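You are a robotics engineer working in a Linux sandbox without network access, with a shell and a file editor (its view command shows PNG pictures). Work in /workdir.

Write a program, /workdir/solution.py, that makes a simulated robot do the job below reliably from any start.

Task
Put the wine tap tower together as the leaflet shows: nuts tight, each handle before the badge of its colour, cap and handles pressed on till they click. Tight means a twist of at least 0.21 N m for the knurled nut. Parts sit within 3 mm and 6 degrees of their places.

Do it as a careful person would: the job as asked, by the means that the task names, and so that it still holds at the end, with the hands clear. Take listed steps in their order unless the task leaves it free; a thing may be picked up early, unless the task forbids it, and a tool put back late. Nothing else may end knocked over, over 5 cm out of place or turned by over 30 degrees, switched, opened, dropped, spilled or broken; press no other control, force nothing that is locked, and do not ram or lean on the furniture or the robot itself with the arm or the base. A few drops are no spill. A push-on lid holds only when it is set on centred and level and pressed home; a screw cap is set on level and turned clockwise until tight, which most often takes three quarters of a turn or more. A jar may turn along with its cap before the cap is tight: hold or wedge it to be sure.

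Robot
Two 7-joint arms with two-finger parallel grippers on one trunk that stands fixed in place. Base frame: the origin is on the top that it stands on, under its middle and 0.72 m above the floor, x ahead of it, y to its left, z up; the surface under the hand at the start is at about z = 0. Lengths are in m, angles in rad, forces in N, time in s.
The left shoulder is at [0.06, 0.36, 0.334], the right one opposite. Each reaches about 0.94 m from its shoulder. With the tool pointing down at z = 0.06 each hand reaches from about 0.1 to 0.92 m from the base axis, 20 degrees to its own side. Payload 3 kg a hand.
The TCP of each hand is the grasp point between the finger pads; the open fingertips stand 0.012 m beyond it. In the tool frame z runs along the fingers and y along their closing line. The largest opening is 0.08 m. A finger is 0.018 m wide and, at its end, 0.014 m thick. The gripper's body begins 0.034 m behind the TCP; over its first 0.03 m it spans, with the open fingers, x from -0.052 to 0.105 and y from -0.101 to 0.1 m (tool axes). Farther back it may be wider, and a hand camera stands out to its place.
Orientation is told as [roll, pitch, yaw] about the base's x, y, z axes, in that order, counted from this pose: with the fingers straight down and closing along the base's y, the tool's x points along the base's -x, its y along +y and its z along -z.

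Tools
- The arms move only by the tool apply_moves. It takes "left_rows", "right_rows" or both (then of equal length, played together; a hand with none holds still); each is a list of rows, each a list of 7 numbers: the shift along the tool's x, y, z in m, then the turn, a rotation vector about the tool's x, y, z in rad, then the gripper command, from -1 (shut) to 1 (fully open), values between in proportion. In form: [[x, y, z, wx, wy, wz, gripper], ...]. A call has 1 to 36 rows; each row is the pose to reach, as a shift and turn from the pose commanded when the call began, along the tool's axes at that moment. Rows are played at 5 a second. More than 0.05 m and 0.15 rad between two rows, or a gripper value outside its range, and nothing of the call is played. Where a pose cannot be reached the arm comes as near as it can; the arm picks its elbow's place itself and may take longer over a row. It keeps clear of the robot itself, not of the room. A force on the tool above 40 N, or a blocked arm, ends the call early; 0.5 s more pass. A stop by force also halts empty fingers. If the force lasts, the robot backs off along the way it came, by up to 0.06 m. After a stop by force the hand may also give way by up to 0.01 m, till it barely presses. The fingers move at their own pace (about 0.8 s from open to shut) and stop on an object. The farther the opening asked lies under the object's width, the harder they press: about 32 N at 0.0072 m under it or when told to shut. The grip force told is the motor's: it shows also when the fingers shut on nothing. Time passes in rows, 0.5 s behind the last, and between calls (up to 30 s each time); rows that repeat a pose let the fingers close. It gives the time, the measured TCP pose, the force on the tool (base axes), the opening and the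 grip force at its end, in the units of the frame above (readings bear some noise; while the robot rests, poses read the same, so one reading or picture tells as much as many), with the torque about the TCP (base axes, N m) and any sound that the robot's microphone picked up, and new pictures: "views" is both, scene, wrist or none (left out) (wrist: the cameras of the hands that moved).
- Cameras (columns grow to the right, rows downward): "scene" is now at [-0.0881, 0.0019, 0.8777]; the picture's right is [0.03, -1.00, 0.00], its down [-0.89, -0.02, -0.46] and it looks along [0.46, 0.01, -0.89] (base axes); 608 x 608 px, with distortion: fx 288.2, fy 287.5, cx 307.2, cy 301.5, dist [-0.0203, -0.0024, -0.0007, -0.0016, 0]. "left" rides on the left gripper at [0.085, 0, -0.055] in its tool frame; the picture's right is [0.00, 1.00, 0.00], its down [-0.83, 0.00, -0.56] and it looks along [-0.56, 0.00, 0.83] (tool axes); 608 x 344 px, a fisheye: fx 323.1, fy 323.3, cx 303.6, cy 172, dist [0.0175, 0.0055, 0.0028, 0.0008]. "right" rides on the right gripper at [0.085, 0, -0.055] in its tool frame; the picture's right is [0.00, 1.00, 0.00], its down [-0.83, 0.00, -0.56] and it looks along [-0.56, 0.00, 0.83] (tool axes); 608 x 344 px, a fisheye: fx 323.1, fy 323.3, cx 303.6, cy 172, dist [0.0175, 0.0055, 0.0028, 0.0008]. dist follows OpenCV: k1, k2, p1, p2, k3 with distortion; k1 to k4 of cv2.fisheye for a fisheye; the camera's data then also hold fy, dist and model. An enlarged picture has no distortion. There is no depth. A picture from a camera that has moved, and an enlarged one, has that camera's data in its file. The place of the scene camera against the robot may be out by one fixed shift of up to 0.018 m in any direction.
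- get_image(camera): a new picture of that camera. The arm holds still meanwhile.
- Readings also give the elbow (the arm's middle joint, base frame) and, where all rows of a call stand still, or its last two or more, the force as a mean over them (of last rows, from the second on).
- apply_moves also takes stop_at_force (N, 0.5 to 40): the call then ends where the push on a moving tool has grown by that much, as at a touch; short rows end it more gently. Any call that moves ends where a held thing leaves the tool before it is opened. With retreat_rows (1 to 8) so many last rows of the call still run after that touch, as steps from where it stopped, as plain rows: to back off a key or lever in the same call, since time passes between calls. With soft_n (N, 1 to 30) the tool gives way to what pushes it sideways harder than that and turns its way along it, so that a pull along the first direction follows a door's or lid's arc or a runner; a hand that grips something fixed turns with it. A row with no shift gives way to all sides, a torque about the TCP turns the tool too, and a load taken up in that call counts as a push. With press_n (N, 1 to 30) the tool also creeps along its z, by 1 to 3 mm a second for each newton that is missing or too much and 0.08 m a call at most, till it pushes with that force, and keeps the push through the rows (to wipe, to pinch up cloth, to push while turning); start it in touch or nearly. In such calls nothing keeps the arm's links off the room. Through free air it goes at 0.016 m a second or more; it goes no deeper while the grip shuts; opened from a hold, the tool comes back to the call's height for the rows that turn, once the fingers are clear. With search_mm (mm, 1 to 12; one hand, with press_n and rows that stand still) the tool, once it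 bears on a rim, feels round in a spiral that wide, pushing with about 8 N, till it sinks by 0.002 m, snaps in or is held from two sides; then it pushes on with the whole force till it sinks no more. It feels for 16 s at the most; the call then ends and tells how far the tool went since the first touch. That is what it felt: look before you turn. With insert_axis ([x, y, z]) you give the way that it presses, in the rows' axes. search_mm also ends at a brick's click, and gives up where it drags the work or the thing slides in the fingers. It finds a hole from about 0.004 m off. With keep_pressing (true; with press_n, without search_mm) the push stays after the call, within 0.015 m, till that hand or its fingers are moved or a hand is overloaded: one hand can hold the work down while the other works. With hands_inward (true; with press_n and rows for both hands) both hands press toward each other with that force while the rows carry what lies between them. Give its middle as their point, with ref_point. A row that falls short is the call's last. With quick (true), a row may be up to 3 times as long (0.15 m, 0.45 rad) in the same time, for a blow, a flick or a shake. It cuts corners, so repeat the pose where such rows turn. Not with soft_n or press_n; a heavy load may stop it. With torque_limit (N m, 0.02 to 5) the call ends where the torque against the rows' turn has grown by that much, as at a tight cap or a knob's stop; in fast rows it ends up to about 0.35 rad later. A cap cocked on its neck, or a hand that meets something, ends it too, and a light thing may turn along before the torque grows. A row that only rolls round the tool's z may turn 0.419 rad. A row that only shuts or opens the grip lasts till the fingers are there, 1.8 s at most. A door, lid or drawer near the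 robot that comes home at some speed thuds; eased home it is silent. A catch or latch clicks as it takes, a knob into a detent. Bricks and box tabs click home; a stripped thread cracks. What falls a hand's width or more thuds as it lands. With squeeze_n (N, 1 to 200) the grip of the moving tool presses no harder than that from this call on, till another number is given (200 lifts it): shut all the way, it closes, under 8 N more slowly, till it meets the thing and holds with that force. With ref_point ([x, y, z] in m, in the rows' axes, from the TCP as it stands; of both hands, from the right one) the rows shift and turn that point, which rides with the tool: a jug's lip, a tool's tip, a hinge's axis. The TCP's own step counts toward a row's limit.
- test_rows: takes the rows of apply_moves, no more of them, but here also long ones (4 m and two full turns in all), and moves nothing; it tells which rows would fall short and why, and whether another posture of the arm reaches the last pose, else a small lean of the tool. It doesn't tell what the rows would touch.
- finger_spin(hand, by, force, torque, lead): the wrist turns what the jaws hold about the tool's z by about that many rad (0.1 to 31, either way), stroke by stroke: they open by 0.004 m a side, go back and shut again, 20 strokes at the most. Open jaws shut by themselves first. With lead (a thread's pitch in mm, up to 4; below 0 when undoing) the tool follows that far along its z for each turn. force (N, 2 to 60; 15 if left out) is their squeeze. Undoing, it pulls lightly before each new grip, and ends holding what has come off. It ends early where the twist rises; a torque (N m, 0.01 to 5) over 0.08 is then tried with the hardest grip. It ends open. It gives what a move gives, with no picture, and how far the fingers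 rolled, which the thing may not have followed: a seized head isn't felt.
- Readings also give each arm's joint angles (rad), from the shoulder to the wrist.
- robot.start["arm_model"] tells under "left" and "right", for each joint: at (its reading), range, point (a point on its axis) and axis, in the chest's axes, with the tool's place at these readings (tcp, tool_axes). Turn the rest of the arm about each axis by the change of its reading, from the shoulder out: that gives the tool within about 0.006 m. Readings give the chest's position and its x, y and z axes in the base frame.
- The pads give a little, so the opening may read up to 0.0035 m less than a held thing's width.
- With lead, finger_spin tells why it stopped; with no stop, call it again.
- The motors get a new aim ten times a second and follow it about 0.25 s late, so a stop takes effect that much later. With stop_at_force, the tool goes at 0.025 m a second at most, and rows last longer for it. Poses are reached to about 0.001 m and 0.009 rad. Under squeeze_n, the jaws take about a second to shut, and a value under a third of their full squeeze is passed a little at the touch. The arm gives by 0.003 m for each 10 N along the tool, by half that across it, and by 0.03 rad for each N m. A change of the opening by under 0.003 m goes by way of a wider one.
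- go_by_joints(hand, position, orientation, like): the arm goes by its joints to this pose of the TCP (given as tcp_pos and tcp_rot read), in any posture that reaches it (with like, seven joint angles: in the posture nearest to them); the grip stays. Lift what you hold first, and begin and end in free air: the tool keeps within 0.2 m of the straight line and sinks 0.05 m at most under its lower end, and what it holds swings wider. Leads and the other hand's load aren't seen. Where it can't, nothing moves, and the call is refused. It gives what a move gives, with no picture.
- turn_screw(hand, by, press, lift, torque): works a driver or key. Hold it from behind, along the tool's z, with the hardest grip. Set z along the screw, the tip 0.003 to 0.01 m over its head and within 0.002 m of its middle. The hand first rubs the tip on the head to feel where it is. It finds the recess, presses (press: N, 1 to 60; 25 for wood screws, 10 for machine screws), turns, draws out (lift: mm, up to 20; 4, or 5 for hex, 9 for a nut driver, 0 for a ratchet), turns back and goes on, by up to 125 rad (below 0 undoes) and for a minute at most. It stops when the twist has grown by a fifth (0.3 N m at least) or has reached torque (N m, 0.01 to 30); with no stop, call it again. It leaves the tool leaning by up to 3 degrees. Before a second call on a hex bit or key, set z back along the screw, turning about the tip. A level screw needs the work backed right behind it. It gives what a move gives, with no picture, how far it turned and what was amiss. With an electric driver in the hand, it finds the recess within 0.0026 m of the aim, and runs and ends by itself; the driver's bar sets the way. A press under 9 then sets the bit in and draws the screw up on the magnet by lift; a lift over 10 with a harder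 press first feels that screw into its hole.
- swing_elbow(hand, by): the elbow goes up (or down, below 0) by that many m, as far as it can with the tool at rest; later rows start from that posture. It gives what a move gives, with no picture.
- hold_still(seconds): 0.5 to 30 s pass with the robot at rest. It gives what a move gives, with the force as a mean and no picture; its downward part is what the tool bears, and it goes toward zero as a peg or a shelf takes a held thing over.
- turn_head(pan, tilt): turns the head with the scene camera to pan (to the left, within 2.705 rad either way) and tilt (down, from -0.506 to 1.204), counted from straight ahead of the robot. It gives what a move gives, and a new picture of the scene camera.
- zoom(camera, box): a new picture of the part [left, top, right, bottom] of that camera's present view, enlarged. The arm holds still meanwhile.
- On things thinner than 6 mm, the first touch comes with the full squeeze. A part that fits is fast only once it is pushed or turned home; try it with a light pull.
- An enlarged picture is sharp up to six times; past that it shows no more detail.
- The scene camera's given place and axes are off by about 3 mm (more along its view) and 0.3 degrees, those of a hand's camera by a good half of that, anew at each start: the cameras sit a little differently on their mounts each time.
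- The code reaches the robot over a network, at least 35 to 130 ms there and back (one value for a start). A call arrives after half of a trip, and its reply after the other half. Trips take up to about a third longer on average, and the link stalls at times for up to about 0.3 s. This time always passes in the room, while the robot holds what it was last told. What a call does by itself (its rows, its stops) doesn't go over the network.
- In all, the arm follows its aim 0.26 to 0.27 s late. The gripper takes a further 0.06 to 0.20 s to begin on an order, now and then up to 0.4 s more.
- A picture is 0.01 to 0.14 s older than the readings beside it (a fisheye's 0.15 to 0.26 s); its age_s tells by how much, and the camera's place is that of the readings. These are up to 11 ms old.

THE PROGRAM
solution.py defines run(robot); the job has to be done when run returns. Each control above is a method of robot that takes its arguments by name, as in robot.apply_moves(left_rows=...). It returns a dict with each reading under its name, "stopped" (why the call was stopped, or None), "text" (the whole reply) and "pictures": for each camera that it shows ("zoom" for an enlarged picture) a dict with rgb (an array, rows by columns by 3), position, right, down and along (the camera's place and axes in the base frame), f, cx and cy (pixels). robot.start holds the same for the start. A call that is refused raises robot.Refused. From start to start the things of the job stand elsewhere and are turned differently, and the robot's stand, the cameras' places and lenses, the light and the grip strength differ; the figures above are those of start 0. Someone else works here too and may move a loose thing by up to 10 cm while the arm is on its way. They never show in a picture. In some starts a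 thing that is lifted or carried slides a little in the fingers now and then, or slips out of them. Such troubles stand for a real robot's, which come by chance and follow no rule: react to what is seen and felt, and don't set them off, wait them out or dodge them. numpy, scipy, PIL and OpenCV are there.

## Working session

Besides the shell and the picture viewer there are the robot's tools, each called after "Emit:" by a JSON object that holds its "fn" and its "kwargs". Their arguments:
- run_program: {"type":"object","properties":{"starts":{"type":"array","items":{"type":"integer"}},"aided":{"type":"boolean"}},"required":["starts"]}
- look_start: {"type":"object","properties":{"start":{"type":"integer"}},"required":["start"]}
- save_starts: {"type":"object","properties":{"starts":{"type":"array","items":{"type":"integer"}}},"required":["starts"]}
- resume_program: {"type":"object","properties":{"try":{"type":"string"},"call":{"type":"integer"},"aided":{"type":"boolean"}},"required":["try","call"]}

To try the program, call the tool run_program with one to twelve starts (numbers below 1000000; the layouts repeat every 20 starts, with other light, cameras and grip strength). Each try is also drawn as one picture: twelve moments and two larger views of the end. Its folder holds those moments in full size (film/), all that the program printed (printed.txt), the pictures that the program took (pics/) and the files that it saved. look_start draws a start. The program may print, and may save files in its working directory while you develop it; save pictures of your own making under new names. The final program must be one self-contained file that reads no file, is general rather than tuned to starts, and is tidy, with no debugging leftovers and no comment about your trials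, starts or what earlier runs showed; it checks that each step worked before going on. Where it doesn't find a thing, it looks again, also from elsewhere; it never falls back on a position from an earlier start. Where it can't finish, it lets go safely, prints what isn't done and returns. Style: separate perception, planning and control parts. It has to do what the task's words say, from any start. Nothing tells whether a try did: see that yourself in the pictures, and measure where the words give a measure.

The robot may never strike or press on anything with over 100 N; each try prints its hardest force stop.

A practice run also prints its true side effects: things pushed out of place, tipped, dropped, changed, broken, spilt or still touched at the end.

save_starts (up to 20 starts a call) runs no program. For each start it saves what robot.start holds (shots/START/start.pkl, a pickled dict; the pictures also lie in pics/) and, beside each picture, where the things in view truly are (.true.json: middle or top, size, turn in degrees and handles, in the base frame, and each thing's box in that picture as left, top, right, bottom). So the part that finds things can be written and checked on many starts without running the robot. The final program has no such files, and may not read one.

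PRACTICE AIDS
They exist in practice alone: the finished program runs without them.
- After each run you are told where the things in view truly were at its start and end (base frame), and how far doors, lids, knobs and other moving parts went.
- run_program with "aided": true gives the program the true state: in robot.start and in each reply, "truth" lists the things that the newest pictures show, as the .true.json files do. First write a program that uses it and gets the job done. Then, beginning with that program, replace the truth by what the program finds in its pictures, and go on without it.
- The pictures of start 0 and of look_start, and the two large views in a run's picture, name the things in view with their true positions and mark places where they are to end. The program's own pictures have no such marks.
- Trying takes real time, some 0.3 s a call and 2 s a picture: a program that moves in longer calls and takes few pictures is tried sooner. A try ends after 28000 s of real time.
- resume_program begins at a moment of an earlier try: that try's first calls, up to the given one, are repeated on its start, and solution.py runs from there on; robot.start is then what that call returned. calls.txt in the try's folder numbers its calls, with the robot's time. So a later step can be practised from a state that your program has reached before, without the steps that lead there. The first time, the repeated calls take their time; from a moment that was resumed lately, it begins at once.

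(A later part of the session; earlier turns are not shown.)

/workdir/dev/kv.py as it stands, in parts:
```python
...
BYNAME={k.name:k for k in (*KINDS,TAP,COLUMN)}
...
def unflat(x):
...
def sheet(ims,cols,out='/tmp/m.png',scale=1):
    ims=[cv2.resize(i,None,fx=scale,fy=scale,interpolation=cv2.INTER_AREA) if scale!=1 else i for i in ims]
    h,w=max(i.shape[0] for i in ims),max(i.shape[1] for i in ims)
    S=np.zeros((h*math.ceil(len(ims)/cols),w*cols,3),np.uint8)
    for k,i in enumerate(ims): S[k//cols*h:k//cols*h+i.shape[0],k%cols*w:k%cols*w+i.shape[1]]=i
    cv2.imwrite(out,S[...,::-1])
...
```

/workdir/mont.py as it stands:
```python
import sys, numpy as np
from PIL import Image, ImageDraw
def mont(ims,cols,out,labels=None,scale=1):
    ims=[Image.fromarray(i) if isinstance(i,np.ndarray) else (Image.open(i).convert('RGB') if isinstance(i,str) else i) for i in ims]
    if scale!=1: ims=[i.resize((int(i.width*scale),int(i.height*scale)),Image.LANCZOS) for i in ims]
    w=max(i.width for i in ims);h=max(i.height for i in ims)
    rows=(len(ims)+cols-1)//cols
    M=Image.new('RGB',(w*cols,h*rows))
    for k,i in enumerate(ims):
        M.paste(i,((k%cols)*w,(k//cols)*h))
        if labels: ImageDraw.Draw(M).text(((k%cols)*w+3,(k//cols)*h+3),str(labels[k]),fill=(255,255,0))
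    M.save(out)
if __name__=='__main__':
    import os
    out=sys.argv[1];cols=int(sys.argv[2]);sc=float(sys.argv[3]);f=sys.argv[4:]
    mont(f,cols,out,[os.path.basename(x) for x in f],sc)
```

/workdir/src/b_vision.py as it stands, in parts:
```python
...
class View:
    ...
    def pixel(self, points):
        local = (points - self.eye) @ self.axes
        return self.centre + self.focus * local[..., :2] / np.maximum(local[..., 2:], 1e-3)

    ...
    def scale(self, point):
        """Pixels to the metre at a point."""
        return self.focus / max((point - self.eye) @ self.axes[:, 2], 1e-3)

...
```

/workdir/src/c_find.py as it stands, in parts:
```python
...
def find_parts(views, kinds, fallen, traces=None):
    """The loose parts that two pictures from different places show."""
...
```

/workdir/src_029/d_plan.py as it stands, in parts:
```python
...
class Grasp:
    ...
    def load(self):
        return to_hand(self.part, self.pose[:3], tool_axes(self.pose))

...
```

```bash
cd /workdir && cat src/f_job.py
```

```text
# ======================================================================================
# The job
# ======================================================================================

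class Job:
    ATTEMPTS = 8
    TIGHT = 0.32        # N m, half as much again as is asked

    def __init__(self, robot):
        self.link = Link(robot)
        self.arms = {name: Arm(self.link, name) for name in ("left", "right")}
        self.cameras = Cameras(self.link, self.arms)
        self.reaches = {hand: arm.reach for hand, arm in self.arms.items()}
        self.world = World(self.reaches, np.array(robot.start["pictures"]["scene"]["position"]))
        self.tower, self.active = None, None
        self.levers = {}        # by the number of the tap
        self.hints = []         # places where something was lost
        self.failures = []      # grasps that did not work

    # ---------------------------------------------------------------- getting about

    def reach_any(self, arm, stances):
        """Brings the arm into the first of these stances to which it finds a way. Returns whether there was one."""
        router = Router(arm.reach, max(arm.opening, arm.width), self.world.obstacles(arm.name), arm.load)
        for stance in stances:
            while len(router.barred) < 12 and (route := router.route(arm.stance, stance)):
                barred = arm.travel(route)
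                if barred is None:
                    return True
                router.barred.append(barred)
        return False

    def reach(self, arm, *poses):
        """Brings the hand to the first pose, in a stance that suits the others as well."""
        return self.reach_any(arm, arm.reach.stances(poses, self.world.obstacles(arm.name))[:6:2])

    def go(self, arm, *poses):
        if not self.reach(arm, *poses):
            raise Trouble(f"there is no free way for the {arm.name} hand")

    def rest(self, arm):
        if np.abs(arm.pose - arm.reach.rest.pose).max() > 0.02:
            self.go(arm, arm.reach.rest.pose)

    def use(self, hand):
        """That hand's arm, with the other one out of its way."""
        for arm in self.arms.values():
            if arm.name != hand:
                self.rest(arm)
        self.active = self.arms[hand]
        return self.active

    def nearest_hand(self, place):
        return min(self.arms, key=lambda hand: level_gap(self.arms[hand].reach.shoulder, place))

    def look(self, arm, target, radius, known=()):
        arm.hold(2)
        return self.cameras.view(arm.name, target, radius, known)

    def look_at(self, arm, body, margin):
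        """A close picture of a part."""
        shape = body.kind.shape
        stems = [lever for lever in self.levers.values() if body.kind in (WASHER, NUT) and level_gap(lever.foot, body.foot) < 0.01]
        return self.look(arm, body.at((body.sunk + shape.height) / 2), margin + math.hypot(shape.radius, 0.4 * shape.height), stems)

    # ---------------------------------------------------------------- getting to know the room

    def find_tower(self):
        for pan in (0.0, 0.5, -0.5):
            self.cameras.turn_head(pan, 1.1)
            for ahead, aside in ((0.4, 0.0), (0.4, 0.2), (0.4, -0.2), (0.6, 0.0)):
                tower = find_tower(self.cameras.view("scene", turn(pan * UP) @ [ahead, aside, TAP_HEIGHT], 0.27))
                if tower:
                    return tower
        raise Trouble("the tower is not to be seen")

    def calibrate_on(self, tap):
        """Looks at a tap from several sides with the nearer hand. Corrects that hand's camera, and returns the tap."""
        arm = self.use(self.nearest_hand(tap.foot))
        side = math.copysign(1, arm.reach.shoulder[1])
        self.go(arm, np.array([*(tap.foot + 0.14 * UP), 0.0, 0.45]))
        views = [self.look(arm, tap.foot, 0.045)]
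        rims = sweep(views[0], tap, 0.6)
        if not rims:
            raise Trouble(f"the {arm.name} hand's camera does not find the tap")
        tap = rims[0]
        for yaw, pitch, height in ((0.0, 0.6, 0.075), (0.0, 0.1, 0.06), (0.8, 0.0, 0.075), (-1.2, 0.25, 0.08), (-2.5, 0.0, 0.075)):
            if self.reach(arm, np.array([*(tap.foot + height * UP), yaw * side, pitch])):
                views.append(self.look(arm, tap.foot, 0.02))
        self.cameras.errors[arm.name], tap = calibrate(views, tap, [0.002] * 3 + [0.003] * 3, [0.02, 0.02, FIXED])
        return tap

    def measure_rim(self, rim):
        arm = self.use(self.nearest_hand(rim.foot))
        for height, yaw in ((0.09, 0.0), (0.13, 0.5)):
            self.go(arm, np.array([*(rim.foot + height * UP), yaw, 0.4]))
            view = self.look(arm, rim.foot, rim.kind.shape.radius + 0.015)
            start = best_shift(rim, [view], grid(span(0.008, 0.0005), span(0.008, 0.0005), [0]), 0.0005)
            fit = refine(start, [view], [0.002, 0.002, FIXED, FIXED, FIXED, FIXED])
            if fit.score > 0.6:
                return fit
        raise Trouble(f"a {rim.kind.name} is not where the others say")

    def measure_tower(self):
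        for arm in self.arms.values():
            self.rest(arm)
        rough = self.find_tower()
        self.world.set_tower(rough)
        first, last = self.calibrate_on(rough.taps[0]), self.calibrate_on(rough.taps[-1])
        taps = [replace(first, foot=foot) for foot in np.linspace(first.foot, last.foot, 4)]
        tower = replace(rough, taps=taps)
        middle = (first.foot + last.foot) / 2 + tower.axes @ [COLUMN_SETBACK, 0, COLUMN_HEIGHT - TAP_HEIGHT]
        tower.column = replace(rough.column, foot=middle)
        self.world.set_tower(tower)
        tower.taps[1:3] = [self.measure_rim(tap) for tap in taps[1:3]]
        tower.column = self.measure_rim(tower.column)
        self.world.set_tower(tower)
        self.tower = tower

    def overview(self, kinds, fallen):
        """Where the head's camera sees what may be parts of these kinds, the likeliest first."""
        for arm in self.arms.values():
            self.rest(arm)
        spots = grid([-0.1], [0.34, -0.34, 0.0], [0]) if not fallen else grid([-0.2, 0.05], [0.17, -0.17, 0.5, -0.5], [0])
        found = []
        for spot in self.tower.column.foot * [1, 1, 0] + spots @ self.tower.axes.T:
            found += candidates(self.cameras.view("scene", spot, 0.2), kinds, fallen, 0.55)
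        return apart(found)

    def survey(self, spot, fallen=()):
        """Looks at the parts round a spot from two places. fallen: the kinds that may also lie on their sides."""
        arm = self.use(self.nearest_hand(spot))
        spot, views = spot * [1, 1, 0] + 0.02 * UP, []
        fallen = {*fallen, *(part.kind for part in self.world.loose if part.tilt > 0.8)}
        for pose in vantages(spot, self.world.obstacles(), self.cameras.lenses[arm.name][1]):
            if (not views or np.linalg.norm(pose[:3] - arm.position) > 0.09) and self.reach(arm, pose):
                arm.set_fingers(0.08)
                views.append(self.look(arm, spot, 0.17))
            if len(views) == 2:
                break
        else:
            return

        def covered(part):
            return part.middle[2] < 0.1 and all(view.shows(view.pixel(part.middle), 1.3 * part.kind.shape.radius * view.scale(part.middle))
                                                for view in views)

        found = find_parts(views, [kind for kind in KINDS if kind not in fallen], False) + find_parts(views, fallen, True)
        self.world.loose = apart([part for part in found if covered(part)] + [part for part in self.world.loose if not covered(part)])

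    def take_stock(self):
        sightings = [body.middle for body in self.overview(KINDS, False) if body.score > 0.72]
        while sightings:
            group = [place for place in sightings if level_gap(place, sightings[0]) < 0.25]
            spot = (np.min(group, axis=0) + np.max(group, axis=0)) / 2
            self.survey(spot)
            sightings = [place for place in sightings[1:] if level_gap(place, spot) > 0.125]
        self.world.add_holders(self.tower)

    def loose(self, kind):
        return [part for part in self.world.loose if part.kind is kind]

    def search(self, kind):
        """Looks for a part of this kind: where one was lost, and then all over the table."""
        def spots():
            while self.hints:
                yield self.hints.pop()
            yield from (body.middle for body in self.overview([kind], True)[:5])
            yield from self.tower.column.foot + grid([-0.15, -0.3], [0.1, -0.1, 0.32, -0.32], [0]) @ self.tower.axes.T

        for spot in spots():
            self.survey(spot, [kind])
            if self.loose(kind):
                return
        raise Trouble(f"no {kind.name} is to be found")

    # ---------------------------------------------------------------- moving one part

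    def choose(self, seat):
        """The best grasp with which to bring some part of the right kind to the seat."""
        options = []
        for part in list(filter(seat.holds, self.loose(seat.kind))) or self.loose(seat.kind):
            for grasp in grasps(part, self.world.obstacles(without=part)):
                for hand, arm in self.arms.items():
                    option = replace(grasp, hand=hand)
                    option.cost += (2 * level_gap(part.middle, arm.reach.shoulder) + level_gap(part.middle, seat.foot)
                                    + 4 * max(0.0, 0.85 - part.score) + 2 * sum(map(option.resembles, self.failures)))
                    options.append(option)
        for grasp, stance in islice(easiest_first(options, self.reaches, self.world), 30):
            reach, others = self.reaches[grasp.hand], self.world.obstacles(grasp.hand, without=grasp.part)
            empty = Router(reach, opening_for(seat.kind), self.world.obstacles(grasp.hand))
            laden = Router(reach, seat.kind.grip_width, others, grasp.load)
            ends = seat_stances(grasp.load, seat, reach, others, grasp.pose[3])[:2]
            if any(laden.route(stance, end) for end in ends) and empty.route(self.arms[grasp.hand].stance, stance):
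                return grasp
        raise Trouble(f"no hand can bring a {seat.kind.name} to its place")

    def confirm(self, arm, part):
        """The part as the hand sees it from just above, provided that the plan for it still holds."""
        seen = find_again(part, self.look_at(arm, part, 0.012))
        self.world.loose.remove(part)
        if seen is None:
            self.hints.append(part.middle)
            raise Trouble(f"the {part.kind.name} is no longer where it was")
        if np.linalg.norm((seen.middle - part.middle) * [1, 1, 0.6]) > 0.003 or seen.axis @ part.axis < 0.96:
            self.world.loose.append(seen)
            raise Trouble(f"the {part.kind.name} lies otherwise than it seemed to")
        return seen

    def pick(self, arm, grasp):
        kind = grasp.part.kind
        arm.set_fingers(opening_for(kind))
        self.go(arm, grasp.above, grasp.pose)
        if not arm.can_reach(grasp.pose):
            raise Trouble(f"the {arm.name} arm cannot come down to the {kind.name}")
        part = self.confirm(arm, grasp.part)
        self.hints.append(part.middle)
        pose = grasp_pose(part, *grasp.pose[3:])
        above = pose + grasp.above - grasp.pose
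        arm.settle(above)
        grasp.pose, grasp.stance = pose, arm.stance
        if arm.feel([pose], step=0.004):
            if arm.position[2] > pose[2] + 0.0025:
                arm.move(above)
                raise Trouble(f"the fingers met something on their way round the {kind.name}")
            pose[2] = arm.position[2] + 0.001
        arm.settle(pose)
        load = to_hand(part, arm.position, arm.axes)
        arm.set_fingers(Arm.SHUT, squeeze_n=200)
        if abs(arm.width - kind.grip_width) > 0.003:
            arm.set_fingers(opening_for(kind))
            arm.move(above)
            raise Trouble(f"the fingers did not close on the {kind.name}")
        axis = unit(load.axis * [1, 0, 1])
        arm.load = replace(load, foot=load.at(kind.grip_height) * [1, 0, 1] - kind.grip_height * axis, axis=axis)
        if arm.feel([above], step=0.005, force=15):
            raise Trouble(f"the {kind.name} is stuck")
        self.hints.pop()

    def check_load(self, arm, bias):
        """Sees how the part sits in the fingers now. Returns how far that moves its foot."""
        view = self.look_at(arm, arm.carried, 0.014)
        seen = find_in_hand(arm.carried, view, arm.position, arm.axes, bias)
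        moved = np.linalg.norm(seen.foot - arm.carried.foot)
        if seen.score < (0.25 if moved < 0.002 else 0.4):
            raise Trouble(f"the {seen.kind.name} sits badly in the fingers")
        arm.load = to_hand(seen, arm.position, arm.axes)
        return moved

    def insert(self, arm, seat, bias):
        """Lowers the load into the seat. Returns whether it got home; if not, it is drawn out again."""
        for _ in range(3):
            if not self.reach_any(arm, seat_stances(arm.load, seat, arm.reach, self.world.obstacles(arm.name), arm.pose[3])[:4]):
                raise Trouble(f"there is no way to bring the {seat.kind.name} over its place")
            if self.check_load(arm, bias) < 0.004:
                break
        waiting, close, entered, home = seat.way_in(arm.load, arm.pose[3])
        beyond = shifted(home, -0.005 * UP)
        self.link.sounds.clear()
        arm.settle(waiting)
        if not arm.feel([close], step=0.005):
            arm.settle(close)
            arm.feel([entered, beyond], step=0.0025)

        def short():
            return arm.position[2] - home[2] > (0.005 if seat.kind.clicks else 0.002) and not self.clicked()

        for reach in (3, 5):
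            if short():
                before = arm.position[2]
                arm.press(4, search_mm=reach)
                if before - arm.position[2] > 0.0015 and short():
                    arm.feel([beyond], step=0.0025)
            if not seat.kind.clicks and seat.catches(arm.carried):
                return True
        if seat.kind.clicks and (not short() or seat.catches(arm.carried)) and self.click_home(arm):
            return True
        arm.feel([shifted(arm.pose, (waiting[2] - arm.position[2]) * UP)], step=0.005, force=15)
        return False

    def clicked(self):
        return any("snap" in sound or "click" in sound for sound in self.link.sounds)

    def click_home(self, arm):
        for force in (12, 20, 28):
            arm.press(force)
            if self.clicked():
                return True
        return False

    def let_go(self, arm, kind):
        arm.load = None
        arm.set_fingers(opening_for(kind))
        arm.move(shifted(arm.pose, 0.05 * UP))

    def put_back(self, arm, grasp):
        """Sets the load down as it was found."""
        if not self.reach_any(arm, [grasp.stance]):
            self.go(arm, shifted(grasp.stance.pose, 0.03 * UP))
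        arm.settle(grasp.stance.pose)
        arm.feel([shifted(grasp.pose, -0.004 * UP)])
        self.let_go(arm, grasp.part.kind)

    def deliver(self, seat):
        """Takes a part to the seat. Returns the place where it was let go or lost."""
        while self.hints and self.loose(seat.kind):
            self.survey(self.hints.pop(), [seat.kind])
        if not self.loose(seat.kind):
            self.search(seat.kind)
        grasp = self.choose(seat)
        arm = self.use(grasp.hand)
        self.failures.append(grasp)
        try:
            try:
                self.pick(arm, grasp)
                if not any(self.insert(arm, seat, bias) for bias in (0.3, 0.12, 0.0)):
                    raise Trouble(f"the {seat.kind.name} does not go home")
            except Trouble as trouble:
                if arm.load is None:
                    raise
                print(f"  {trouble}")
                self.put_back(arm, grasp)
                return grasp.part.middle
        except Dropped as drop:
            print(f"  {drop}")
            arm.set_fingers(opening_for(seat.kind))
            self.link.call("hold_still", seconds=3)
            return drop.part.middle
        self.failures.pop()
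        self.let_go(arm, seat.kind)
        return seat.foot

    def inspect(self, body):
        """The part at or over that place on the tower, looked for from several sides; None if it is not there."""
        arm, seen = self.active, None
        for yaw in (None, 0.0, 0.9, -0.9):
            if yaw is not None and not self.reach(arm, np.array([*(body.tip + 0.06 * UP), yaw, 0.25])):
                continue
            view = self.look_at(arm, body, 0.018)
            fit = find_mounted(body, view)
            if fit.score > SEEN and view.coloured(fit) > 0.2:
                if in_place(fit, body):
                    return fit
                seen = fit if fit.foot[2] > body.foot[2] else seen
        return seen

    def mount(self, seat):
        """Brings a part to its seat, trying again after mishaps. Returns it as it then sits."""
        for _ in range(self.ATTEMPTS):
            try:
                self.link.sounds.clear()
                place = self.deliver(seat)
                seen = self.inspect(seat.body) if level_gap(place, seat.foot) < 0.03 else None
                if seen is None:
                    self.hints.append(place)
                elif in_place(seen, seat.body) and (self.clicked() or not seat.kind.clicks):
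                    self.world.mounted.append(seen)
                    return seen
                else:
                    self.world.loose.append(seen)
                print(f"  the {seat.kind.name} is not in its place")
            except Trouble as trouble:
                print(f"  {trouble}")
                if self.active.load is not None:
                    raise
        raise Trouble(f"the {seat.kind.name} could not be put on")

    # ---------------------------------------------------------------- screwing

    def screw_down(self, arm, nut, down):
        """Turns a nut in strokes with a light grip, then with the full one. Returns whether it withstood the twist twice running."""
        opening = opening_for(NUT)
        first, stroke = stroke_range(down.tip, opening + 0.002, arm.reach, self.world.obstacles(without=nut))

        def grip(height, force):
            arm.set_fingers(opening)
            back = wrapped(first - arm.pose[3] - stroke / 2) + stroke / 2
            if back > 0.1:
                arm.roll(-back, 0.4)
            arm.settle(np.array([*nut.foot[:2], height, first, 0.0]), 0.0007)
            arm.set_fingers(Arm.SHUT, squeeze_n=force)
            if abs(arm.width - NUT.grip_width) > 0.003:
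                raise Trouble("the nut is not between the fingers")

        self.go(arm, *(np.array([*(nut.tip + rise * UP), yaw, 0.0]) for rise, yaw in ((0.04, first), (0, first), (0, first - stroke))))
        turned, proofs = 0.0, 0
        try:
            while turned < 40 and proofs < 2:
                height = max(nut.tip[2] - THREAD_LEAD * turned / (2 * math.pi), down.tip[2])
                if not proofs:
                    grip(height, 10)
                    angle, stiff = arm.roll(stroke, 0.2, torque_limit=0.11)
                    turned += angle
                    if not stiff and turned < 23:
                        continue
                grip(height, 200)
                angle, stiff = arm.roll(0.6, 0.02, torque_limit=self.TIGHT + float(np.clip(arm.reading("wrist_torque")[2], 0, 0.08)))
                turned += angle
                proofs = proofs + 1 if stiff else 0
        finally:
            self.let_go(arm, NUT)
        return proofs == 2

    def tighten(self, nut):
        down = nut.moved(-THREAD_LENGTH * UP)
        for _ in range(3):
            try:
                tight = self.screw_down(self.active, nut, down)
            except Trouble as trouble:
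                print(f"  {trouble}")
                tight = False
            seen = self.inspect(down)
            if seen is not None:
                nut.foot = np.array([*down.foot[:2], seen.foot[2]])
                if tight and in_place(seen, down):
                    return
        raise Trouble("the nut does not screw down tight")

    # ---------------------------------------------------------------- the leaflet's steps

    def on_tap(self, kind, number):
        rim = self.tower.taps[number].foot
        if kind is LEVER:
            return Seat(kind, rim + kind.seat * UP, rim, -kind.seat - 0.001)
        return Seat(kind, rim + kind.seat * UP, self.levers[number].tip)

    def fit_cap(self):
        rim = self.tower.column.foot
        self.mount(Seat(CAP, rim + CAP.seat * UP, rim, CAP.sunk))

    def fit_lever(self, number):
        self.levers[number] = self.mount(self.on_tap(LEVER, number))

    def fit_washer(self, number):
        self.mount(self.on_tap(WASHER, number))

    def fit_nut(self, number):
        seat = self.on_tap(NUT, number)
        nut = self.mount(seat)
        nut.foot, nut.axis = seat.foot, UP
        self.tighten(nut)

    def fit_handle(self, number):
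        self.mount(self.on_tap(HANDLES[self.tower.colours[number]], number))

    def steps(self):
        """The name of each step, and what does it."""
        yield "the cap", self.fit_cap
        parts = (("lever", self.fit_lever), ("washer", self.fit_washer), ("nut", self.fit_nut))
        for fits, numbers in ((parts, (0,)), (parts, (1, 2, 3)), ((("handle", self.fit_handle),), (0, 1, 2, 3))):
            for name, fit in fits:
                for number in numbers:
                    yield f"the {name} of tap {number + 1}", partial(fit, number)

    def withdraw(self, arm):
        """Lowers what the hand may still hold until it rests on something, lets go and takes the hand away."""
        try:
            if arm.load is not None:
                arm.feel([shifted(arm.pose, -lowest(arm.carried) * UP)], step=0.005)
                self.let_go(arm, arm.load.kind)
            self.rest(arm)
        except (Trouble, Dropped) as trouble:
            print(f"  {trouble}")

    def run(self):
        to_do = dict(self.steps())
        try:
            self.measure_tower()
            self.take_stock()
            for name in list(to_do):
                to_do[name]()
                del to_do[name]
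                print(f"done: {name}")
        except Trouble as trouble:
            print(f"stopped: {trouble}")
            print(f"not done: {', '.join(to_do)}")
        for arm in self.arms.values():
            self.withdraw(arm)


def run(robot):
    Job(robot).run()
```

```bash
cd /workdir && cat dev/drops.py dev/fall.py dev/fe.py dev/fr.py dev/leaf.py dev/sub.py dev/build.sh
```

```text
exec(open('/workdir/dev/kv.py').read())
def samples(pattern='/workdir/runs/031_*'):
    out=[]
    for d in sorted(glob.glob(pattern),key=lambda d:int(d.split('start')[1])):
        prev,before=kl(d+'/ref.pkl'); ref=prev
        for f in sorted(glob.glob(d+'/drop*.pkl')):
            name,where,vs,now,moved,sv,tr=kl(f)
            mine=[t for t in moved if name.split()[-1] in t['name'] and (name.split()[0] in t['name'])]
            if not mine:
                mine=[t for t in tr if name.split()[-1] in t['name'] and name.split()[0] in t['name'] and not any(o['name']==t['name'] and np.linalg.norm(np.array(t['centre'])-o['centre'])<0.004 for o in before)]
            out.append(dict(id=d.split('start')[1]+'.'+f[-5],kind=BYNAME[name],where=where,heads=vs,prev=prev,ref=ref,now=now,before=before,views=sv,truth=mine[0] if mine else None,tr=tr))
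            prev,before=vs,now
    return out
def crop(v,p,half=0.06,size=170):
    u=v.pixel(np.array(p)); s=half*v.scale(np.array(p))*2/size
    return cv2.warpAffine(v.rgb,np.array([[s,0,u[0]-s*size/2],[0,s,u[1]-s*size/2]]),(size,size),flags=cv2.WARP_INVERSE_MAP|cv2.INTER_LINEAR)
def label(im,t):
    im=im.copy(); cv2.putText(im,t,(2,12),0,0.42,(0,255,255),1,cv2.LINE_AA); return im
__name__='x'
exec(open('/workdir/dev/leaf.py').read())
import os
def shifts_all():
    if not os.path.exists('/workdir/dev/hs.pkl'): pickle.dump({n:head_shift(n) for n in (0,1,2,3,4,5,6,7,9,10,11,12)},open('/workdir/dev/hs.pkl','wb'))
    return pickle.load(open('/workdir/dev/hs.pkl','rb'))
HS=shifts_all()
class FakeR:
    start=pickle.load(open('/workdir/shots/0/start.pkl','rb'))
RE={h:Reach(FakeR.start['arm_model'][h],np.array(FakeR.start['chest position'])) for h in('left','right')}
RESTING=cKDTree(np.concatenate([r.skin_at_rest() for r in RE.values()]))
def traces_of(s,OP=3,TH=0.15):
    out=[]
    for a,b in zip(s['prev'],s['heads']):
        half=lambda v:View(dict(rgb=cv2.resize(v.rgb,None,fx=.5,fy=.5,interpolation=cv2.INTER_AREA),f=v.focus/2,cx=v.centre[0]/2-.25,cy=v.centre[1]/2-.25,position=v.eye+HS[int(s['id'].split('.')[0])],right=v.axes[:,0],down=v.axes[:,1],along=v.axes[:,2]),np.zeros(6),[])
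        a,b=half(a),half(b)
        old,new=(cv2.GaussianBlur(v.tone,(0,0),1.3) for v in (a,b)); k=np.ones((3,3),np.uint8)
        ch=np.maximum(new-cv2.dilate(old,k),cv2.erode(old,k)-new).max(-1)
        out.append(b.on_level(np.argwhere(cv2.morphologyEx(ch,cv2.MORPH_OPEN,np.ones((OP,OP),np.uint8))>TH)[:,::-1],0.015))
    return np.concatenate(out) if out else np.zeros((0,3))
exec(open('/workdir/dev/fall.py').read())
from multiprocessing import Pool
S=samples()
def flat(b): return ('B',b.kind.name,b.foot,b.axis,b.sunk,b.score)
def work(i):
    s=S[i]; t=time.process_time()
    if len(s['views'])<2: return [],0
    p=traces_of(s)
    if not len(p): return [],0
    r=find_parts(s['views'],KINDS,True,cKDTree(p[:,:2]))
    return [(flat(b),getattr(b,'shares',None)) for b in r],time.process_time()-t
idx=[i for i,s in enumerate(S) if len(sys.argv)<2 or s['id'] in sys.argv[1:]]
cv2.setNumThreads(1)
with Pool(2) as P: R=P.map(work,idx,1)
old=pickle.load(open('/workdir/dev/fe.pkl','rb')) if os.path.exists('/workdir/dev/fe.pkl') else {}
old.update({S[i]['id']:r for i,r in zip(idx,R)}); pickle.dump(old,open('/workdir/dev/fe.pkl','wb'))
exec(open('/workdir/dev/fall.py').read())
S=samples(); R=pickle.load(open('/workdir/dev/fe.pkl','rb'))
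def match(b,things):
    for t in things:
        if all(w in t['name'] for w in b.kind.name.split()) and np.linalg.norm(b.middle-t['centre'])<0.006: return t
def tilt_err(b,t):
    e=math.degrees(b.tilt)-t['tilt']
    return min(e,math.degrees(b.tilt)-(180-t['tilt']),key=abs) if b.kind is WASHER else e
good=[];false=[];T=[]
for s in S:
    if s['id'] not in R or len(sys.argv)>1 and s['id'] not in sys.argv[1:]: continue
    r,cpu=R[s['id']]; T.append(cpu); bs=[unflat(b) for b,_ in r]; things=s['now']+s['tr']; t=s['truth']
    for b,(_,sh) in zip(bs,r):
        m=match(b,things)
        if m is None and b.kind is not CAP: false.append((round(b.score,2),s['id'],b.kind.name[:6],round(math.degrees(b.tilt)),np.round(b.middle,2).tolist(),sh and np.round(sh,1).tolist()))
        if b.kind is CAP and (s['kind'] is CAP or b.score>0.6): print('  cap',s['id'],mm(b.middle),round(math.degrees(b.tilt)),round(b.score,2),sh and np.round(sh,1))
    if t and 0<t['centre'][2]<0.1:
        mine=[(b,sh) for b,(_,sh) in zip(bs,r) if match(b,[t])]
        if not mine: print('MISS',s['id'],s['kind'].name,t['centre'],t['tilt'],[(b.kind.name[:6],mm(b.middle-t['centre']),round(math.degrees(b.tilt)),round(b.score,2)) for b in bs if level_gap(b.middle,t['centre'])<0.03]); continue
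        b,sh=mine[0]; e=b.middle-t['centre']; good.append((*e,tilt_err(b,t),b.score))
        if b.score<0.72 or abs(tilt_err(b,t))>8 or np.linalg.norm(e)>0.0035: print('weak',s['id'],s['kind'].name,t['tilt'],mm(e),round(tilt_err(b,t)),round(b.score,2),sh and np.round(sh,1))
g=np.array(good); print(len(g),'mean',g.mean(0),'sd',g.std(0),'cpu',np.mean(T),max(T))
print(len(false),'false'); [print('  ',f) for f in sorted(false,reverse=True)[:14]]
exec(open('/workdir/dev/drops.py').read())
import json
TAPS=[np.array([0.334,y,0.204]) for y in (0.182,0.094,0.006,-0.082)]
def full_view(n,up=2.0):
    f=sorted(glob.glob(f'/workdir/runs/031_start{n}/pics/*scene.png'))[-1]
    j=json.load(open(f[:-4]+'.json')); im=cv2.imread(f)[...,::-1]
    K=np.array([[j.get('fx',j.get('f')),0,j['cx']],[0,j.get('fy',j.get('f')),j['cy']],[0,0,1]]); F=K[0,0]*up
    K2=np.array([[F,0,j['cx']*up],[0,F,j['cy']*up],[0,0,1]])
    m=cv2.initUndistortRectifyMap(K,np.array(j['dist']),None,K2,(int(608*up),)*2,cv2.CV_32FC1)
    return View(dict(rgb=cv2.remap(im,*m,cv2.INTER_CUBIC),f=F,cx=K2[0,2],cy=K2[1,2],position=j['position'],right=j['right'],down=j['down'],along=j['along']),np.zeros(6),[])
def head_shift(n):
    v=kl(f'/workdir/runs/031_start{n}/ref.pkl')[0][1]; v.screens=[]
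    t=find_tower(v) 
    if t is None:
        b=[best_shift(Body(TAP,p),[v],grid(span(.025,.001),span(.025,.001),[0]),.001) for p in TAPS]
        return np.median([p-x.foot for p,x in zip(TAPS,b)],axis=0)
    return np.mean([p-x.foot for p,x in zip(TAPS,t.taps)],axis=0)
def rect(W,L,lean,yaw):
    left=np.array([-math.sin(yaw),math.cos(yaw),0]); up=np.array([math.cos(yaw)*math.sin(lean),math.sin(yaw)*math.sin(lean),math.cos(lean)])
    return np.array([-W/2*left,W/2*left,W/2*left+L*up,-W/2*left+L*up])
def score(v,c,shifts,blur):
    pts=np.concatenate([np.linspace(a,b,25) for a,b in zip(c,np.roll(c,-1,0))]); tan=np.repeat(unit(np.roll(c,-1,0)-c),25,0)
    o=shifts.mean(0); n=unit((v.pixel(pts+o+1e-3*tan)-v.pixel(pts+o))[:,::-1]*[1,-1])
    return v.agreement(v.pixel(pts+shifts[:,None]),n,blur)
if __name__=='__main__':
  from scipy.optimize import minimize
  ims=[]
  for n in (0,1,2,3,4,5,6,7,9,10,11,12):
    v=full_view(n); d=head_shift(n); v.eye=v.eye+d
    sh=grid(np.arange(.36,.56,.005),np.arange(.3,.52,.005),[0])
    b=max(((s.max(),y,sh[s.argmax()]) for y in span(0.4,0.02) for s in [score(v,rect(.42,.297,.52,y),sh,2)]),key=lambda x:x[0])
    f=lambda p,bl:-score(v,rect(p[0],p[1],p[2],p[3]),np.array([[p[4],p[5],0]]),bl)[0]
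    p=np.array([.42,.297,.52,b[1],*b[2][:2]])
    for bl in (4,2,1.4):
        p=minimize(f,p,args=(bl,),method='Nelder-Mead',options=dict(initial_simplex=p+np.vstack([np.zeros(6),np.diag([.01,.01,.03,.02,.005,.005])]),maxfev=1500)).x
    print(n,mm(d),round(b[0],2),p,round(-f(p,1.4),2))
    im=v.rgb.copy(); cv2.polylines(im,[v.pixel(rect(*p[:4])+[p[4],p[5],0]).astype(np.int32)],True,(255,0,0),1); ims.append(im[260:700,160:600])
  sheet(ims,4,scale=.8)
def sub(f,*pairs):
    f='/workdir/'+f; s=open(f).read()
    for a,b in pairs:
        assert s.count(a)==1,(f,a,s.count(a))
        s=s.replace(a,b)
    open(f,'w').write(s)
def cut(f,a,b,new):
    f='/workdir/'+f; s=open(f).read()
    i=s.index(a); j=s.index(b,i+1) if b else len(s)
    open(f,'w').write(s[:i]+new+s[j:])
#!/bin/bash
cd /workdir; cat src/[a-f]_*.py > solution.py; [ "$1" = final ] || cat dev/hook.py >> solution.py; python3 -m py_compile solution.py && wc -l solution.py
```

```bash
cd /workdir && cat dev/kv.py && cat dev/e18.py && cat dev/dry.py && free -g
```

```text
import sys,pickle,glob,time
sys.path.insert(0,'/workdir')
exec(''.join(open(f).read() for f in sorted(glob.glob('/workdir/src/[a-e]_*.py'))))
from mont import mont
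np.set_printoptions(precision=4,suppress=True,linewidth=200)
BYNAME={k.name:k for k in (*KINDS,TAP,COLUMN)}
NOSCREEN=[]
def unflat(x):
    if isinstance(x,tuple) and x and isinstance(x[0],str):
        if x[0]=='B': return Body(BYNAME[x[1]],x[2],x[3],x[4],x[5])
        if x[0]=='V':
            _,png,f,c,eye,axes,pos,ax,w=x
            v=View(dict(rgb=cv2.imdecode(png,1),f=f,cx=c[0],cy=c[1],position=eye,right=axes[:,0],down=axes[:,1],along=axes[:,2]),np.zeros(6),[behind_fingers(pos,ax,w)])
            v.hand=(pos,ax,w); return v
    if isinstance(x,list): return [unflat(y) for y in x]
    return x
def kl(f): return [unflat(x) for x in pickle.load(open(f,'rb'))]
def ld(d,n,err=np.zeros(6)):
    p=pickle.load(open(f'{d}/{n}.pkl','rb')); v=View(p,err,NOSCREEN); v.st=p['st']; return v
def draw(v,bodies,im=None,label=True):
    im=v.rgb.copy() if im is None else im
    for b in bodies:
        if b is None: continue
        pts,n=v.outline(b)
        for u in v.pixel(pts): cv2.circle(im,tuple(int(round(x*8)) for x in u),6,(0,255,255),-1,cv2.LINE_AA,3)
        u=v.pixel(b.middle)
        if label: cv2.putText(im,f'{b.kind.name[:6]} {b.score:.2f}',(int(u[0])-25,int(u[1])-18),0,0.45,(255,60,255),1,cv2.LINE_AA)
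    return im
def sheet(ims,cols,out='/tmp/m.png',scale=1):
    ims=[cv2.resize(i,None,fx=scale,fy=scale,interpolation=cv2.INTER_AREA) if scale!=1 else i for i in ims]
    h,w=max(i.shape[0] for i in ims),max(i.shape[1] for i in ims)
    S=np.zeros((h*math.ceil(len(ims)/cols),w*cols,3),np.uint8)
    for k,i in enumerate(ims): S[k//cols*h:k//cols*h+i.shape[0],k%cols*w:k%cols*w+i.shape[1]]=i
    cv2.imwrite(out,S[...,::-1])
def mm(v): return np.round(np.asarray(v)*1000,1).tolist()
DIRS=sorted(glob.glob('/workdir/runs/020_*'))

# ---- experiment: drop parts on purpose and record where they end
import pickle as _pickle, traceback as _tb
np.set_printoptions(precision=3, suppress=True, linewidth=200)
def _flat(v,arm=None):
    h=(arm.position,arm.axes,arm.width) if arm else (np.array([0,0,5.]),np.eye(3),0.08)
    return ('V',cv2.imencode('.png',v.rgb)[1],v.focus,v.centre,v.eye,v.axes,*h)
def _heads(job):
    for a in job.arms.values(): job.rest(a)
    vs=[_flat(job.cameras.view('scene',np.array([0.30,y,0.0]),0.22)) for y in (0.33,0.02,-0.31)]
    return vs,job.link.call('get_image',camera='scene').get('truth')
def run(robot):
    job=Job(robot); rng=np.random.default_rng(int(abs(robot.start['left_tcp_pos'][0])*1e4))
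    job.measure_tower(); job.take_stock()
    job.levers={n:job.on_tap(LEVER,n).body for n in range(4)}
    vs,before=_heads(job); _pickle.dump([vs,before],open('ref.pkl','wb'))
    kinds=[CAP,LEVER,WASHER,NUT,LEVER,WASHER,NUT,HANDLES[COLOURS[rng.integers(4)]],[LEVER,WASHER,NUT][rng.integers(3)]]
    kinds.append(HANDLES[rng.choice([c for c in COLOURS if HANDLES[c] not in kinds])])
    for i,kind in enumerate(kinds):
        try:
            rim=job.tower.column.foot
            seat=Seat(CAP, rim + CAP.seat * UP, rim, CAP.sunk) if kind is CAP else job.on_tap(kind,int(rng.integers(4)))
            g=job.choose(seat); arm=job.use(g.hand); job.pick(arm,g); job.hints.clear()
            router=Router(arm.reach,arm.width,job.world.obstacles(arm.name),arm.load)
            route=next(filter(None,(router.route(arm.stance,s) for s in seat_stances(arm.load,seat,arm.reach,job.world.obstacles(arm.name),arm.pose[3])[:4])))
            way=[arm.stance]+route
            w=np.array([1+1.5*np.abs(a.joints-b.joints).max() for a,b in zip(way,way[1:])]); k=rng.choice(len(w),p=w/w.sum())
            u=rng.uniform(0.05,0.95); s=u*u*(3-2*u); speed=min(0.24,6*u*(1-u)*np.linalg.norm(way[k+1].pose[:3]-way[k].pose[:3])/(w[k]-0.5))
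            def at(s):
                q=way[k].joints+(way[k+1].joints-way[k].joints)*s; p,ax,_=(e[0] for e in arm.reach.build(q[None]))
                return Stance(np.array([*p,math.atan2(-ax[0,1],ax[1,1]),math.atan2(ax[2,0],-ax[2,2])]),q)
            L=np.linalg.norm(way[k+1].pose[:3]-way[k].pose[:3]); ds=speed*0.2/max(L,0.01)
            s0=max(0.0,s-2*ds)
            arm.travel(route[:k]+[at(s0)])
            rows=arm.rows([at(min(1,s0+ds*n)).pose for n in range(1,5)])
            for r in rows[1:]: r[6]=(kind.grip_width+0.008)/0.04-1
            where=at(s).pose; arm.load=None; arm.opening=kind.grip_width+0.008
            try: arm.play(rows)
            except Trouble: arm.hold(2)
            job.link.call('hold_still',seconds=4)
        except Dropped as d:
            where=d.part.middle; arm.set_fingers(0.04); job.link.call('hold_still',seconds=3); print('real slip')
        except (Trouble,StopIteration) as t:
            print(i,kind.name,'skip',t)
            if job.active.load is not None: job.active.load=None; job.active.set_fingers(0.05); where=job.active.position
            else: continue
        try:
            vs,now=_heads(job)
            moved=[t for t in now if min(np.linalg.norm(np.array(t['centre'])-o['centre']) for o in before if o['name']==t['name'])>0.004] if all(any(o['name']==t['name'] for o in before) for t in now) else [t for t in now if not any(o['name']==t['name'] and np.linalg.norm(np.array(t['centre'])-o['centre'])<0.004 for o in before)]
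            mine=[t for t in moved if kind.name in t['name'] or kind.name.split()[-1] in t['name']]
            spot=np.array(mine[0]['centre'] if mine else [where[0]+0.1*(kind is not CAP),where[1],0])*[1,1,0]+0.02*UP+np.append(rng.uniform(-.04,.04,2),0)
            arm=job.use(job.nearest_hand(spot)); sv=[]; tr=[]
            for pose in vantages(spot, job.world.obstacles(), job.cameras.lenses[arm.name][1]):
                if (not sv or np.linalg.norm(pose[:3] - arm.position) > 0.09) and job.reach(arm, pose):
                    arm.set_fingers(0.08); sv.append(_flat(job.look(arm, spot, 0.17),arm)); tr+=job.link.readings.get('truth') or []
                if len(sv)==2: break
            _pickle.dump([kind.name,where,vs,now,moved,sv,tr],open(f'drop{i}.pkl','wb'))
            print(i,kind.name,np.round(where[:3],2),[(t['name'][-6:],t['centre'],t['tilt']) for t in moved])
            before=now
        except Trouble as t: print(i,'look',t)
    print('\n'*400,' '*3000)
"""offline: plan all steps on a layout with true positions"""
import sys,pickle,glob,time,json
exec(''.join(open(f).read() for f in sorted(glob.glob('/workdir/src/[a-f]_*.py'))))
np.set_printoptions(precision=2,suppress=True,linewidth=220)
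class Fake:
    class Refused(Exception): pass
    def __init__(s,n): s.start=pickle.load(open(f'/workdir/shots/{n}/start.pkl','rb')); s.t=0; s.legs=0; s.q={h:np.array(s.start[h+'_joint angles']) for h in('left','right')}
    def go_by_joints(s,hand,position,orientation,like):
        s.t+=1+1.5*np.abs(like-s.q[hand]).max(); s.legs+=1; s.q[hand]=np.array(like)
        return {'stopped':None,hand+'_tcp_pos':position,hand+'_tcp_rot':orientation,hand+'_joint angles':like}
def kind_of(n):
    for k,v in (('lever',LEVER),('washer',WASHER),('nut',NUT)):
        if k in n: return v
    return HANDLES[n.split()[0]] if 'handle' in n else None
def setup(n):
    rb=Fake(n); job=Job(rb)
    tr=json.load(open(glob.glob(f'/workdir/shots/{n}/pics/*scene.true.json')[0])); tr=tr if isinstance(tr,list) else tr['things']
    job.tower=Tower([Body(TAP,np.array([0.334,y,0.204])) for y in (0.182,0.094,0.006,-0.082)],Body(COLUMN,np.array([0.434,0.05,0.232])),list(COLOURS))
    job.world.set_tower(job.tower)
    for t in tr:
        k=kind_of(t['name'])
        if k:
            b=Body(k,np.array(t['centre'])-UP*k.shape.height/2,sunk=k.sunk,score=1)
            if t.get('tilt',0)>10:
                peg=np.array([0.264,min((0.292,0.344,0.396,0.448),key=lambda y:abs(y-b.foot[1])),b.foot[2]]); h=unit(b.foot-peg); a=math.radians(t['tilt'])
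                b=tilted(b,h*math.sin(a)+UP*math.cos(a))
            job.world.loose.append(b)
    job.world.loose.append(Body(CAP,np.array([0.402,-0.25,0.009]),sunk=CAP.sunk,score=1))
    job.world.add_holders(job.tower)
    for a in job.arms.values(): job.rest(a); a.link.readings[a.name+'_width']=0.03; a.opening=0.03
    return rb,job
def dry_mount(job,rb,seat,verbose=True):
    t=time.time(); t0,l0=rb.t,rb.legs
    g=job.choose(seat); tc=time.time()-t; arm=job.use(g.hand); arm.opening=opening_for(seat.kind); arm.link.readings[arm.name+'_width']=seat.kind.grip_width
    st=arm.reach.stances([g.above,g.pose],job.world.obstacles())[0]
    job.go(arm,g.above,g.pose); q=arm.stance.joints; job.world.loose.remove(g.part); arm.load=g.load
    room=room_at([g.pose],opening_for(seat.kind),job.world.obstacles())
    assert job.reach_any(arm,seat_stances(arm.load,seat,arm.reach,job.world.obstacles(arm.name),arm.pose[3])[:4])
    if verbose: print(f'{seat.kind.name:13s} {g.hand:5s}',np.round(g.pose[:2],3),g.pose[3:],f'cost {g.cost:.2f} strain {st.strain:.2f} room {room*1000:.0f}',q,'seat',arm.pose[3:],f'legs {rb.legs-l0} T {rb.t-t0:.0f} cpu {tc:.1f} {time.time()-t:.1f}')
    arm.load=None; b=seat.body; job.world.mounted.append(b); 
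    up=arm.reach.stance_like(shifted(arm.pose,0.03*UP),arm.stance); arm.go_by_joints(up)
    return b
if __name__=='__main__':
  for n in map(int,sys.argv[1:]):
    rb,job=setup(n); print('layout',n,len(job.world.loose),len(job.world.obstacles().data))
    job.mount=lambda seat:dry_mount(job,rb,seat)
    def tighten(nut):
        arm=job.active; f,s=stroke_range(nut.tip-0.006*UP,opening_for(NUT)+0.002,arm.reach,job.world.obstacles(without=nut))
        job.go(arm,*(np.array([*(nut.tip+r*UP),y,0.]) for r,y in((0.04,f),(0,f),(0,f-s)))); print('     stroke %.1f %.1f'%(f,s),arm.stance.joints)
    job.tighten=tighten
    for name,fit in job.steps():
        try: fit()
        except Trouble as e: print(name,e); break
               total        used        free      shared  buff/cache   available
Mem:               3           0           3           0           0           3
Swap:              0           0           0
```

```bash
cd /workdir && cat > dev/drops.py <<'EOF'
exec(open('/workdir/dev/kv.py').read())
class Lazy(dict):
    def __getitem__(s,k):
        v=dict.__getitem__(s,k)
        return unflat(v) if k in('heads','prev','ref','views') else v
def samples(pattern='/workdir/runs/031_*'):
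    out=[]; raw=lambda f:pickle.load(open(f,'rb'))
    for d in sorted(glob.glob(pattern),key=lambda d:int(d.split('start')[1])):
        prev,before=raw(d+'/ref.pkl'); ref=prev
        for f in sorted(glob.glob(d+'/drop*.pkl')):
            name,where,vs,now,moved,sv,tr=raw(f)
            mine=[t for t in moved if name.split()[-1] in t['name'] and (name.split()[0] in t['name'])]
            if not mine:
                mine=[t for t in tr if name.split()[-1] in t['name'] and name.split()[0] in t['name'] and not any(o['name']==t['name'] and np.linalg.norm(np.array(t['centre'])-o['centre'])<0.004 for o in before)]
            out.append(Lazy(id=d.split('start')[1]+'.'+f[-5],kind=BYNAME[name],where=where,heads=vs,prev=prev,ref=ref,now=now,before=before,views=sv,truth=mine[0] if mine else None,tr=tr))
            prev,before=vs,now
    return out
def crop(v,p,half=0.06,size=170):
    u=v.pixel(np.array(p)); s=half*v.scale(np.array(p))*2/size
    return cv2.warpAffine(v.rgb,np.array([[s,0,u[0]-s*size/2],[0,s,u[1]-s*size/2]]),(size,size),flags=cv2.WARP_INVERSE_MAP|cv2.INTER_LINEAR)
def label(im,t):
    im=im.copy(); cv2.putText(im,t,(2,12),0,0.42,(0,255,255),1,cv2.LINE_AA); return im
EOF
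python3 - <<'EOF'
s=open('/workdir/dev/fall.py').read()
s=s.replace("exec(open('/workdir/dev/leaf.py').read())\n","exec(open('/workdir/dev/leaf.py').read())\n__name__='__main__'\n")
open('/workdir/dev/fall.py','w').write(s)
s=open('/workdir/dev/fe.py').read()
s=s.replace("    if len(s['views'])<2: return [],0\n","    vs=s['views']\n    if len(vs)<2: return [],0\n").replace("find_parts(s['views']","find_parts(vs")
open('/workdir/dev/fe.py','w').write(s)
EOF
export OMP_NUM_THREADS=1 OPENBLAS_NUM_THREADS=1; time python3 dev/fe.py 0.2 0.5 0.7 1.0 1.3 2.8 3.2 3.3 4.3 5.5 6.6 6.9 9.1 10.6 5.0 0.0 12.4 1.7 && python3 dev/fr.py
```

```text
  cap 0.0 [404.8, -257.8, 38.5] 23 0.99 [1. 1.]
weak 0.2 washer 180 [-0.6, 1.7, 0.9] 0 0.62 [1.  0.9]
  cap 1.0 [402.7, -283.9, 40.2] 0 1.02 [1. 1.]
MISS 1.3 nut [0.266, -0.153, 0.016] 90 [('washer', [2.3, 0.4, 13.7], 90, np.float64(0.78)), ('washer', [11.1, 26.9, 20.2], 90, np.float64(0.63))]
  cap 1.7 [405.1, -281.9, 43.3] 143 0.63 [1. 1.]
MISS 2.8 washer [0.295, 0.071, 0.022] 90 [('washer', [-5.0, -11.8, 8.1], 88, np.float64(0.75)), ('washer', [17.8, -7.6, 17.7], 87, np.float64(0.73))]
MISS 3.2 washer [0.382, 0.044, 0.009] 173 []
MISS 3.3 nut [0.304, -0.225, 0.023] 90 [('red ha', [20.3, -18.6, 23.7], 0, np.float64(0.99)), ('washer', [0.4, -0.8, 7.3], 70, np.float64(0.77))]
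MISS 4.3 nut [0.259, -0.057, 0.023] 180 [('nut', [0.5, 1.6, -10.9], 0, np.float64(0.8)), ('nut', [-27.7, 5.3, 1.5], 90, np.float64(0.76)), ('washer', [27.2, -4.6, -13.5], 76, np.float64(0.76)), ('washer', [-5.0, -26.3, 1.2], 89, np.float64(0.73))]
  cap 5.0 [412.9, -282.2, 39.8] 0 1.07 [1. 1.]
MISS 5.5 washer [0.301, 0.158, 0.022] 90 [('washer', [21.6, -1.6, -13.3], 76, np.float64(0.78)), ('washer', [-10.5, 0.2, -14.8], 74, np.float64(0.63))]
MISS 6.9 yellow handle [0.313, -0.019, 0.024] 86 [('washer', [-3.1, 3.4, 20.0], 90, np.float64(0.71)), ('washer', [-16.7, 20.5, 17.8], 73, np.float64(0.68)), ('washer', [4.7, 18.9, 5.3], 90, np.float64(0.64)), ('lever', [5.2, 10.8, -2.2], 109, np.float64(0.51))]
8 mean [-0.0005  0.0006 -0.0002  0.5623  0.8138] sd [0.0007 0.0007 0.0011 2.0261 0.0983] cpu 52.359209440166666 82.37125009899998
74 false
   (np.float64(0.8), '4.3', 'nut', 0, [0.26, -0.06, 0.01], [1.0, 1.0])
   (np.float64(0.79), '6.6', 'washer', 88, [0.21, -0.36, 0.01], [0.4, 0.4])
   (np.float64(0.78), '6.9', 'nut', 149, [0.34, -0.06, 0.04], [0.9, 0.8])
   (np.float64(0.78), '5.5', 'washer', 76, [0.32, 0.16, 0.01], [0.8, 0.6])
   (np.float64(0.78), '1.3', 'washer', 90, [0.27, -0.15, 0.03], [1.0, 1.0])
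   (np.float64(0.77), '3.3', 'washer', 70, [0.3, -0.23, 0.03], [1.0, 1.0])
   (np.float64(0.76), '5.0', 'nut', 93, [0.46, -0.33, 0.05], [1.0, 1.0])
   (np.float64(0.76), '4.3', 'washer', 76, [0.29, -0.06, 0.01], [1.0, 0.7])
   (np.float64(0.76), '4.3', 'nut', 90, [0.23, -0.05, 0.02], [1.0, 1.0])
   (np.float64(0.75), '2.8', 'washer', 88, [0.29, 0.06, 0.03], [0.8, 0.7])
   (np.float64(0.75), '1.7', 'washer', 84, [0.47, -0.24, 0.04], [0.9, 1.0])
   (np.float64(0.75), '0.0', 'nut', 95, [0.46, -0.31, 0.05], [1.0, 1.0])
   (np.float64(0.74), '12.4', 'washer', 88, [0.37, 0.41, 0.01], [0.0, 0.0])
   (np.float64(0.73), '5.0', 'nut', 92, [0.46, -0.24, 0.03], [1.0, 1.0])
real	8m45.906s
user	15m39.816s
sys	0m7.295s
```

```bash
cd /workdir && cat > dev/fv.py <<'EOF'
exec(open('/workdir/dev/fall.py').read())
S={s['id']:s for s in samples()}; ims=[]
for i in sys.argv[1:]:
    s=S[i]; t=s['truth']
    for v in s['views']: ims.append(label(crop(v,t['centre'],0.04,240),f"{i} {s['kind'].name} {t['tilt']}"))
sheet(ims,6)
EOF
python3 dev/fv.py 1.3 2.8 3.2 3.3 4.3 5.5 6.9 0.2 6.6 9.1 10.6 12.4
```

```text
(no output)
```

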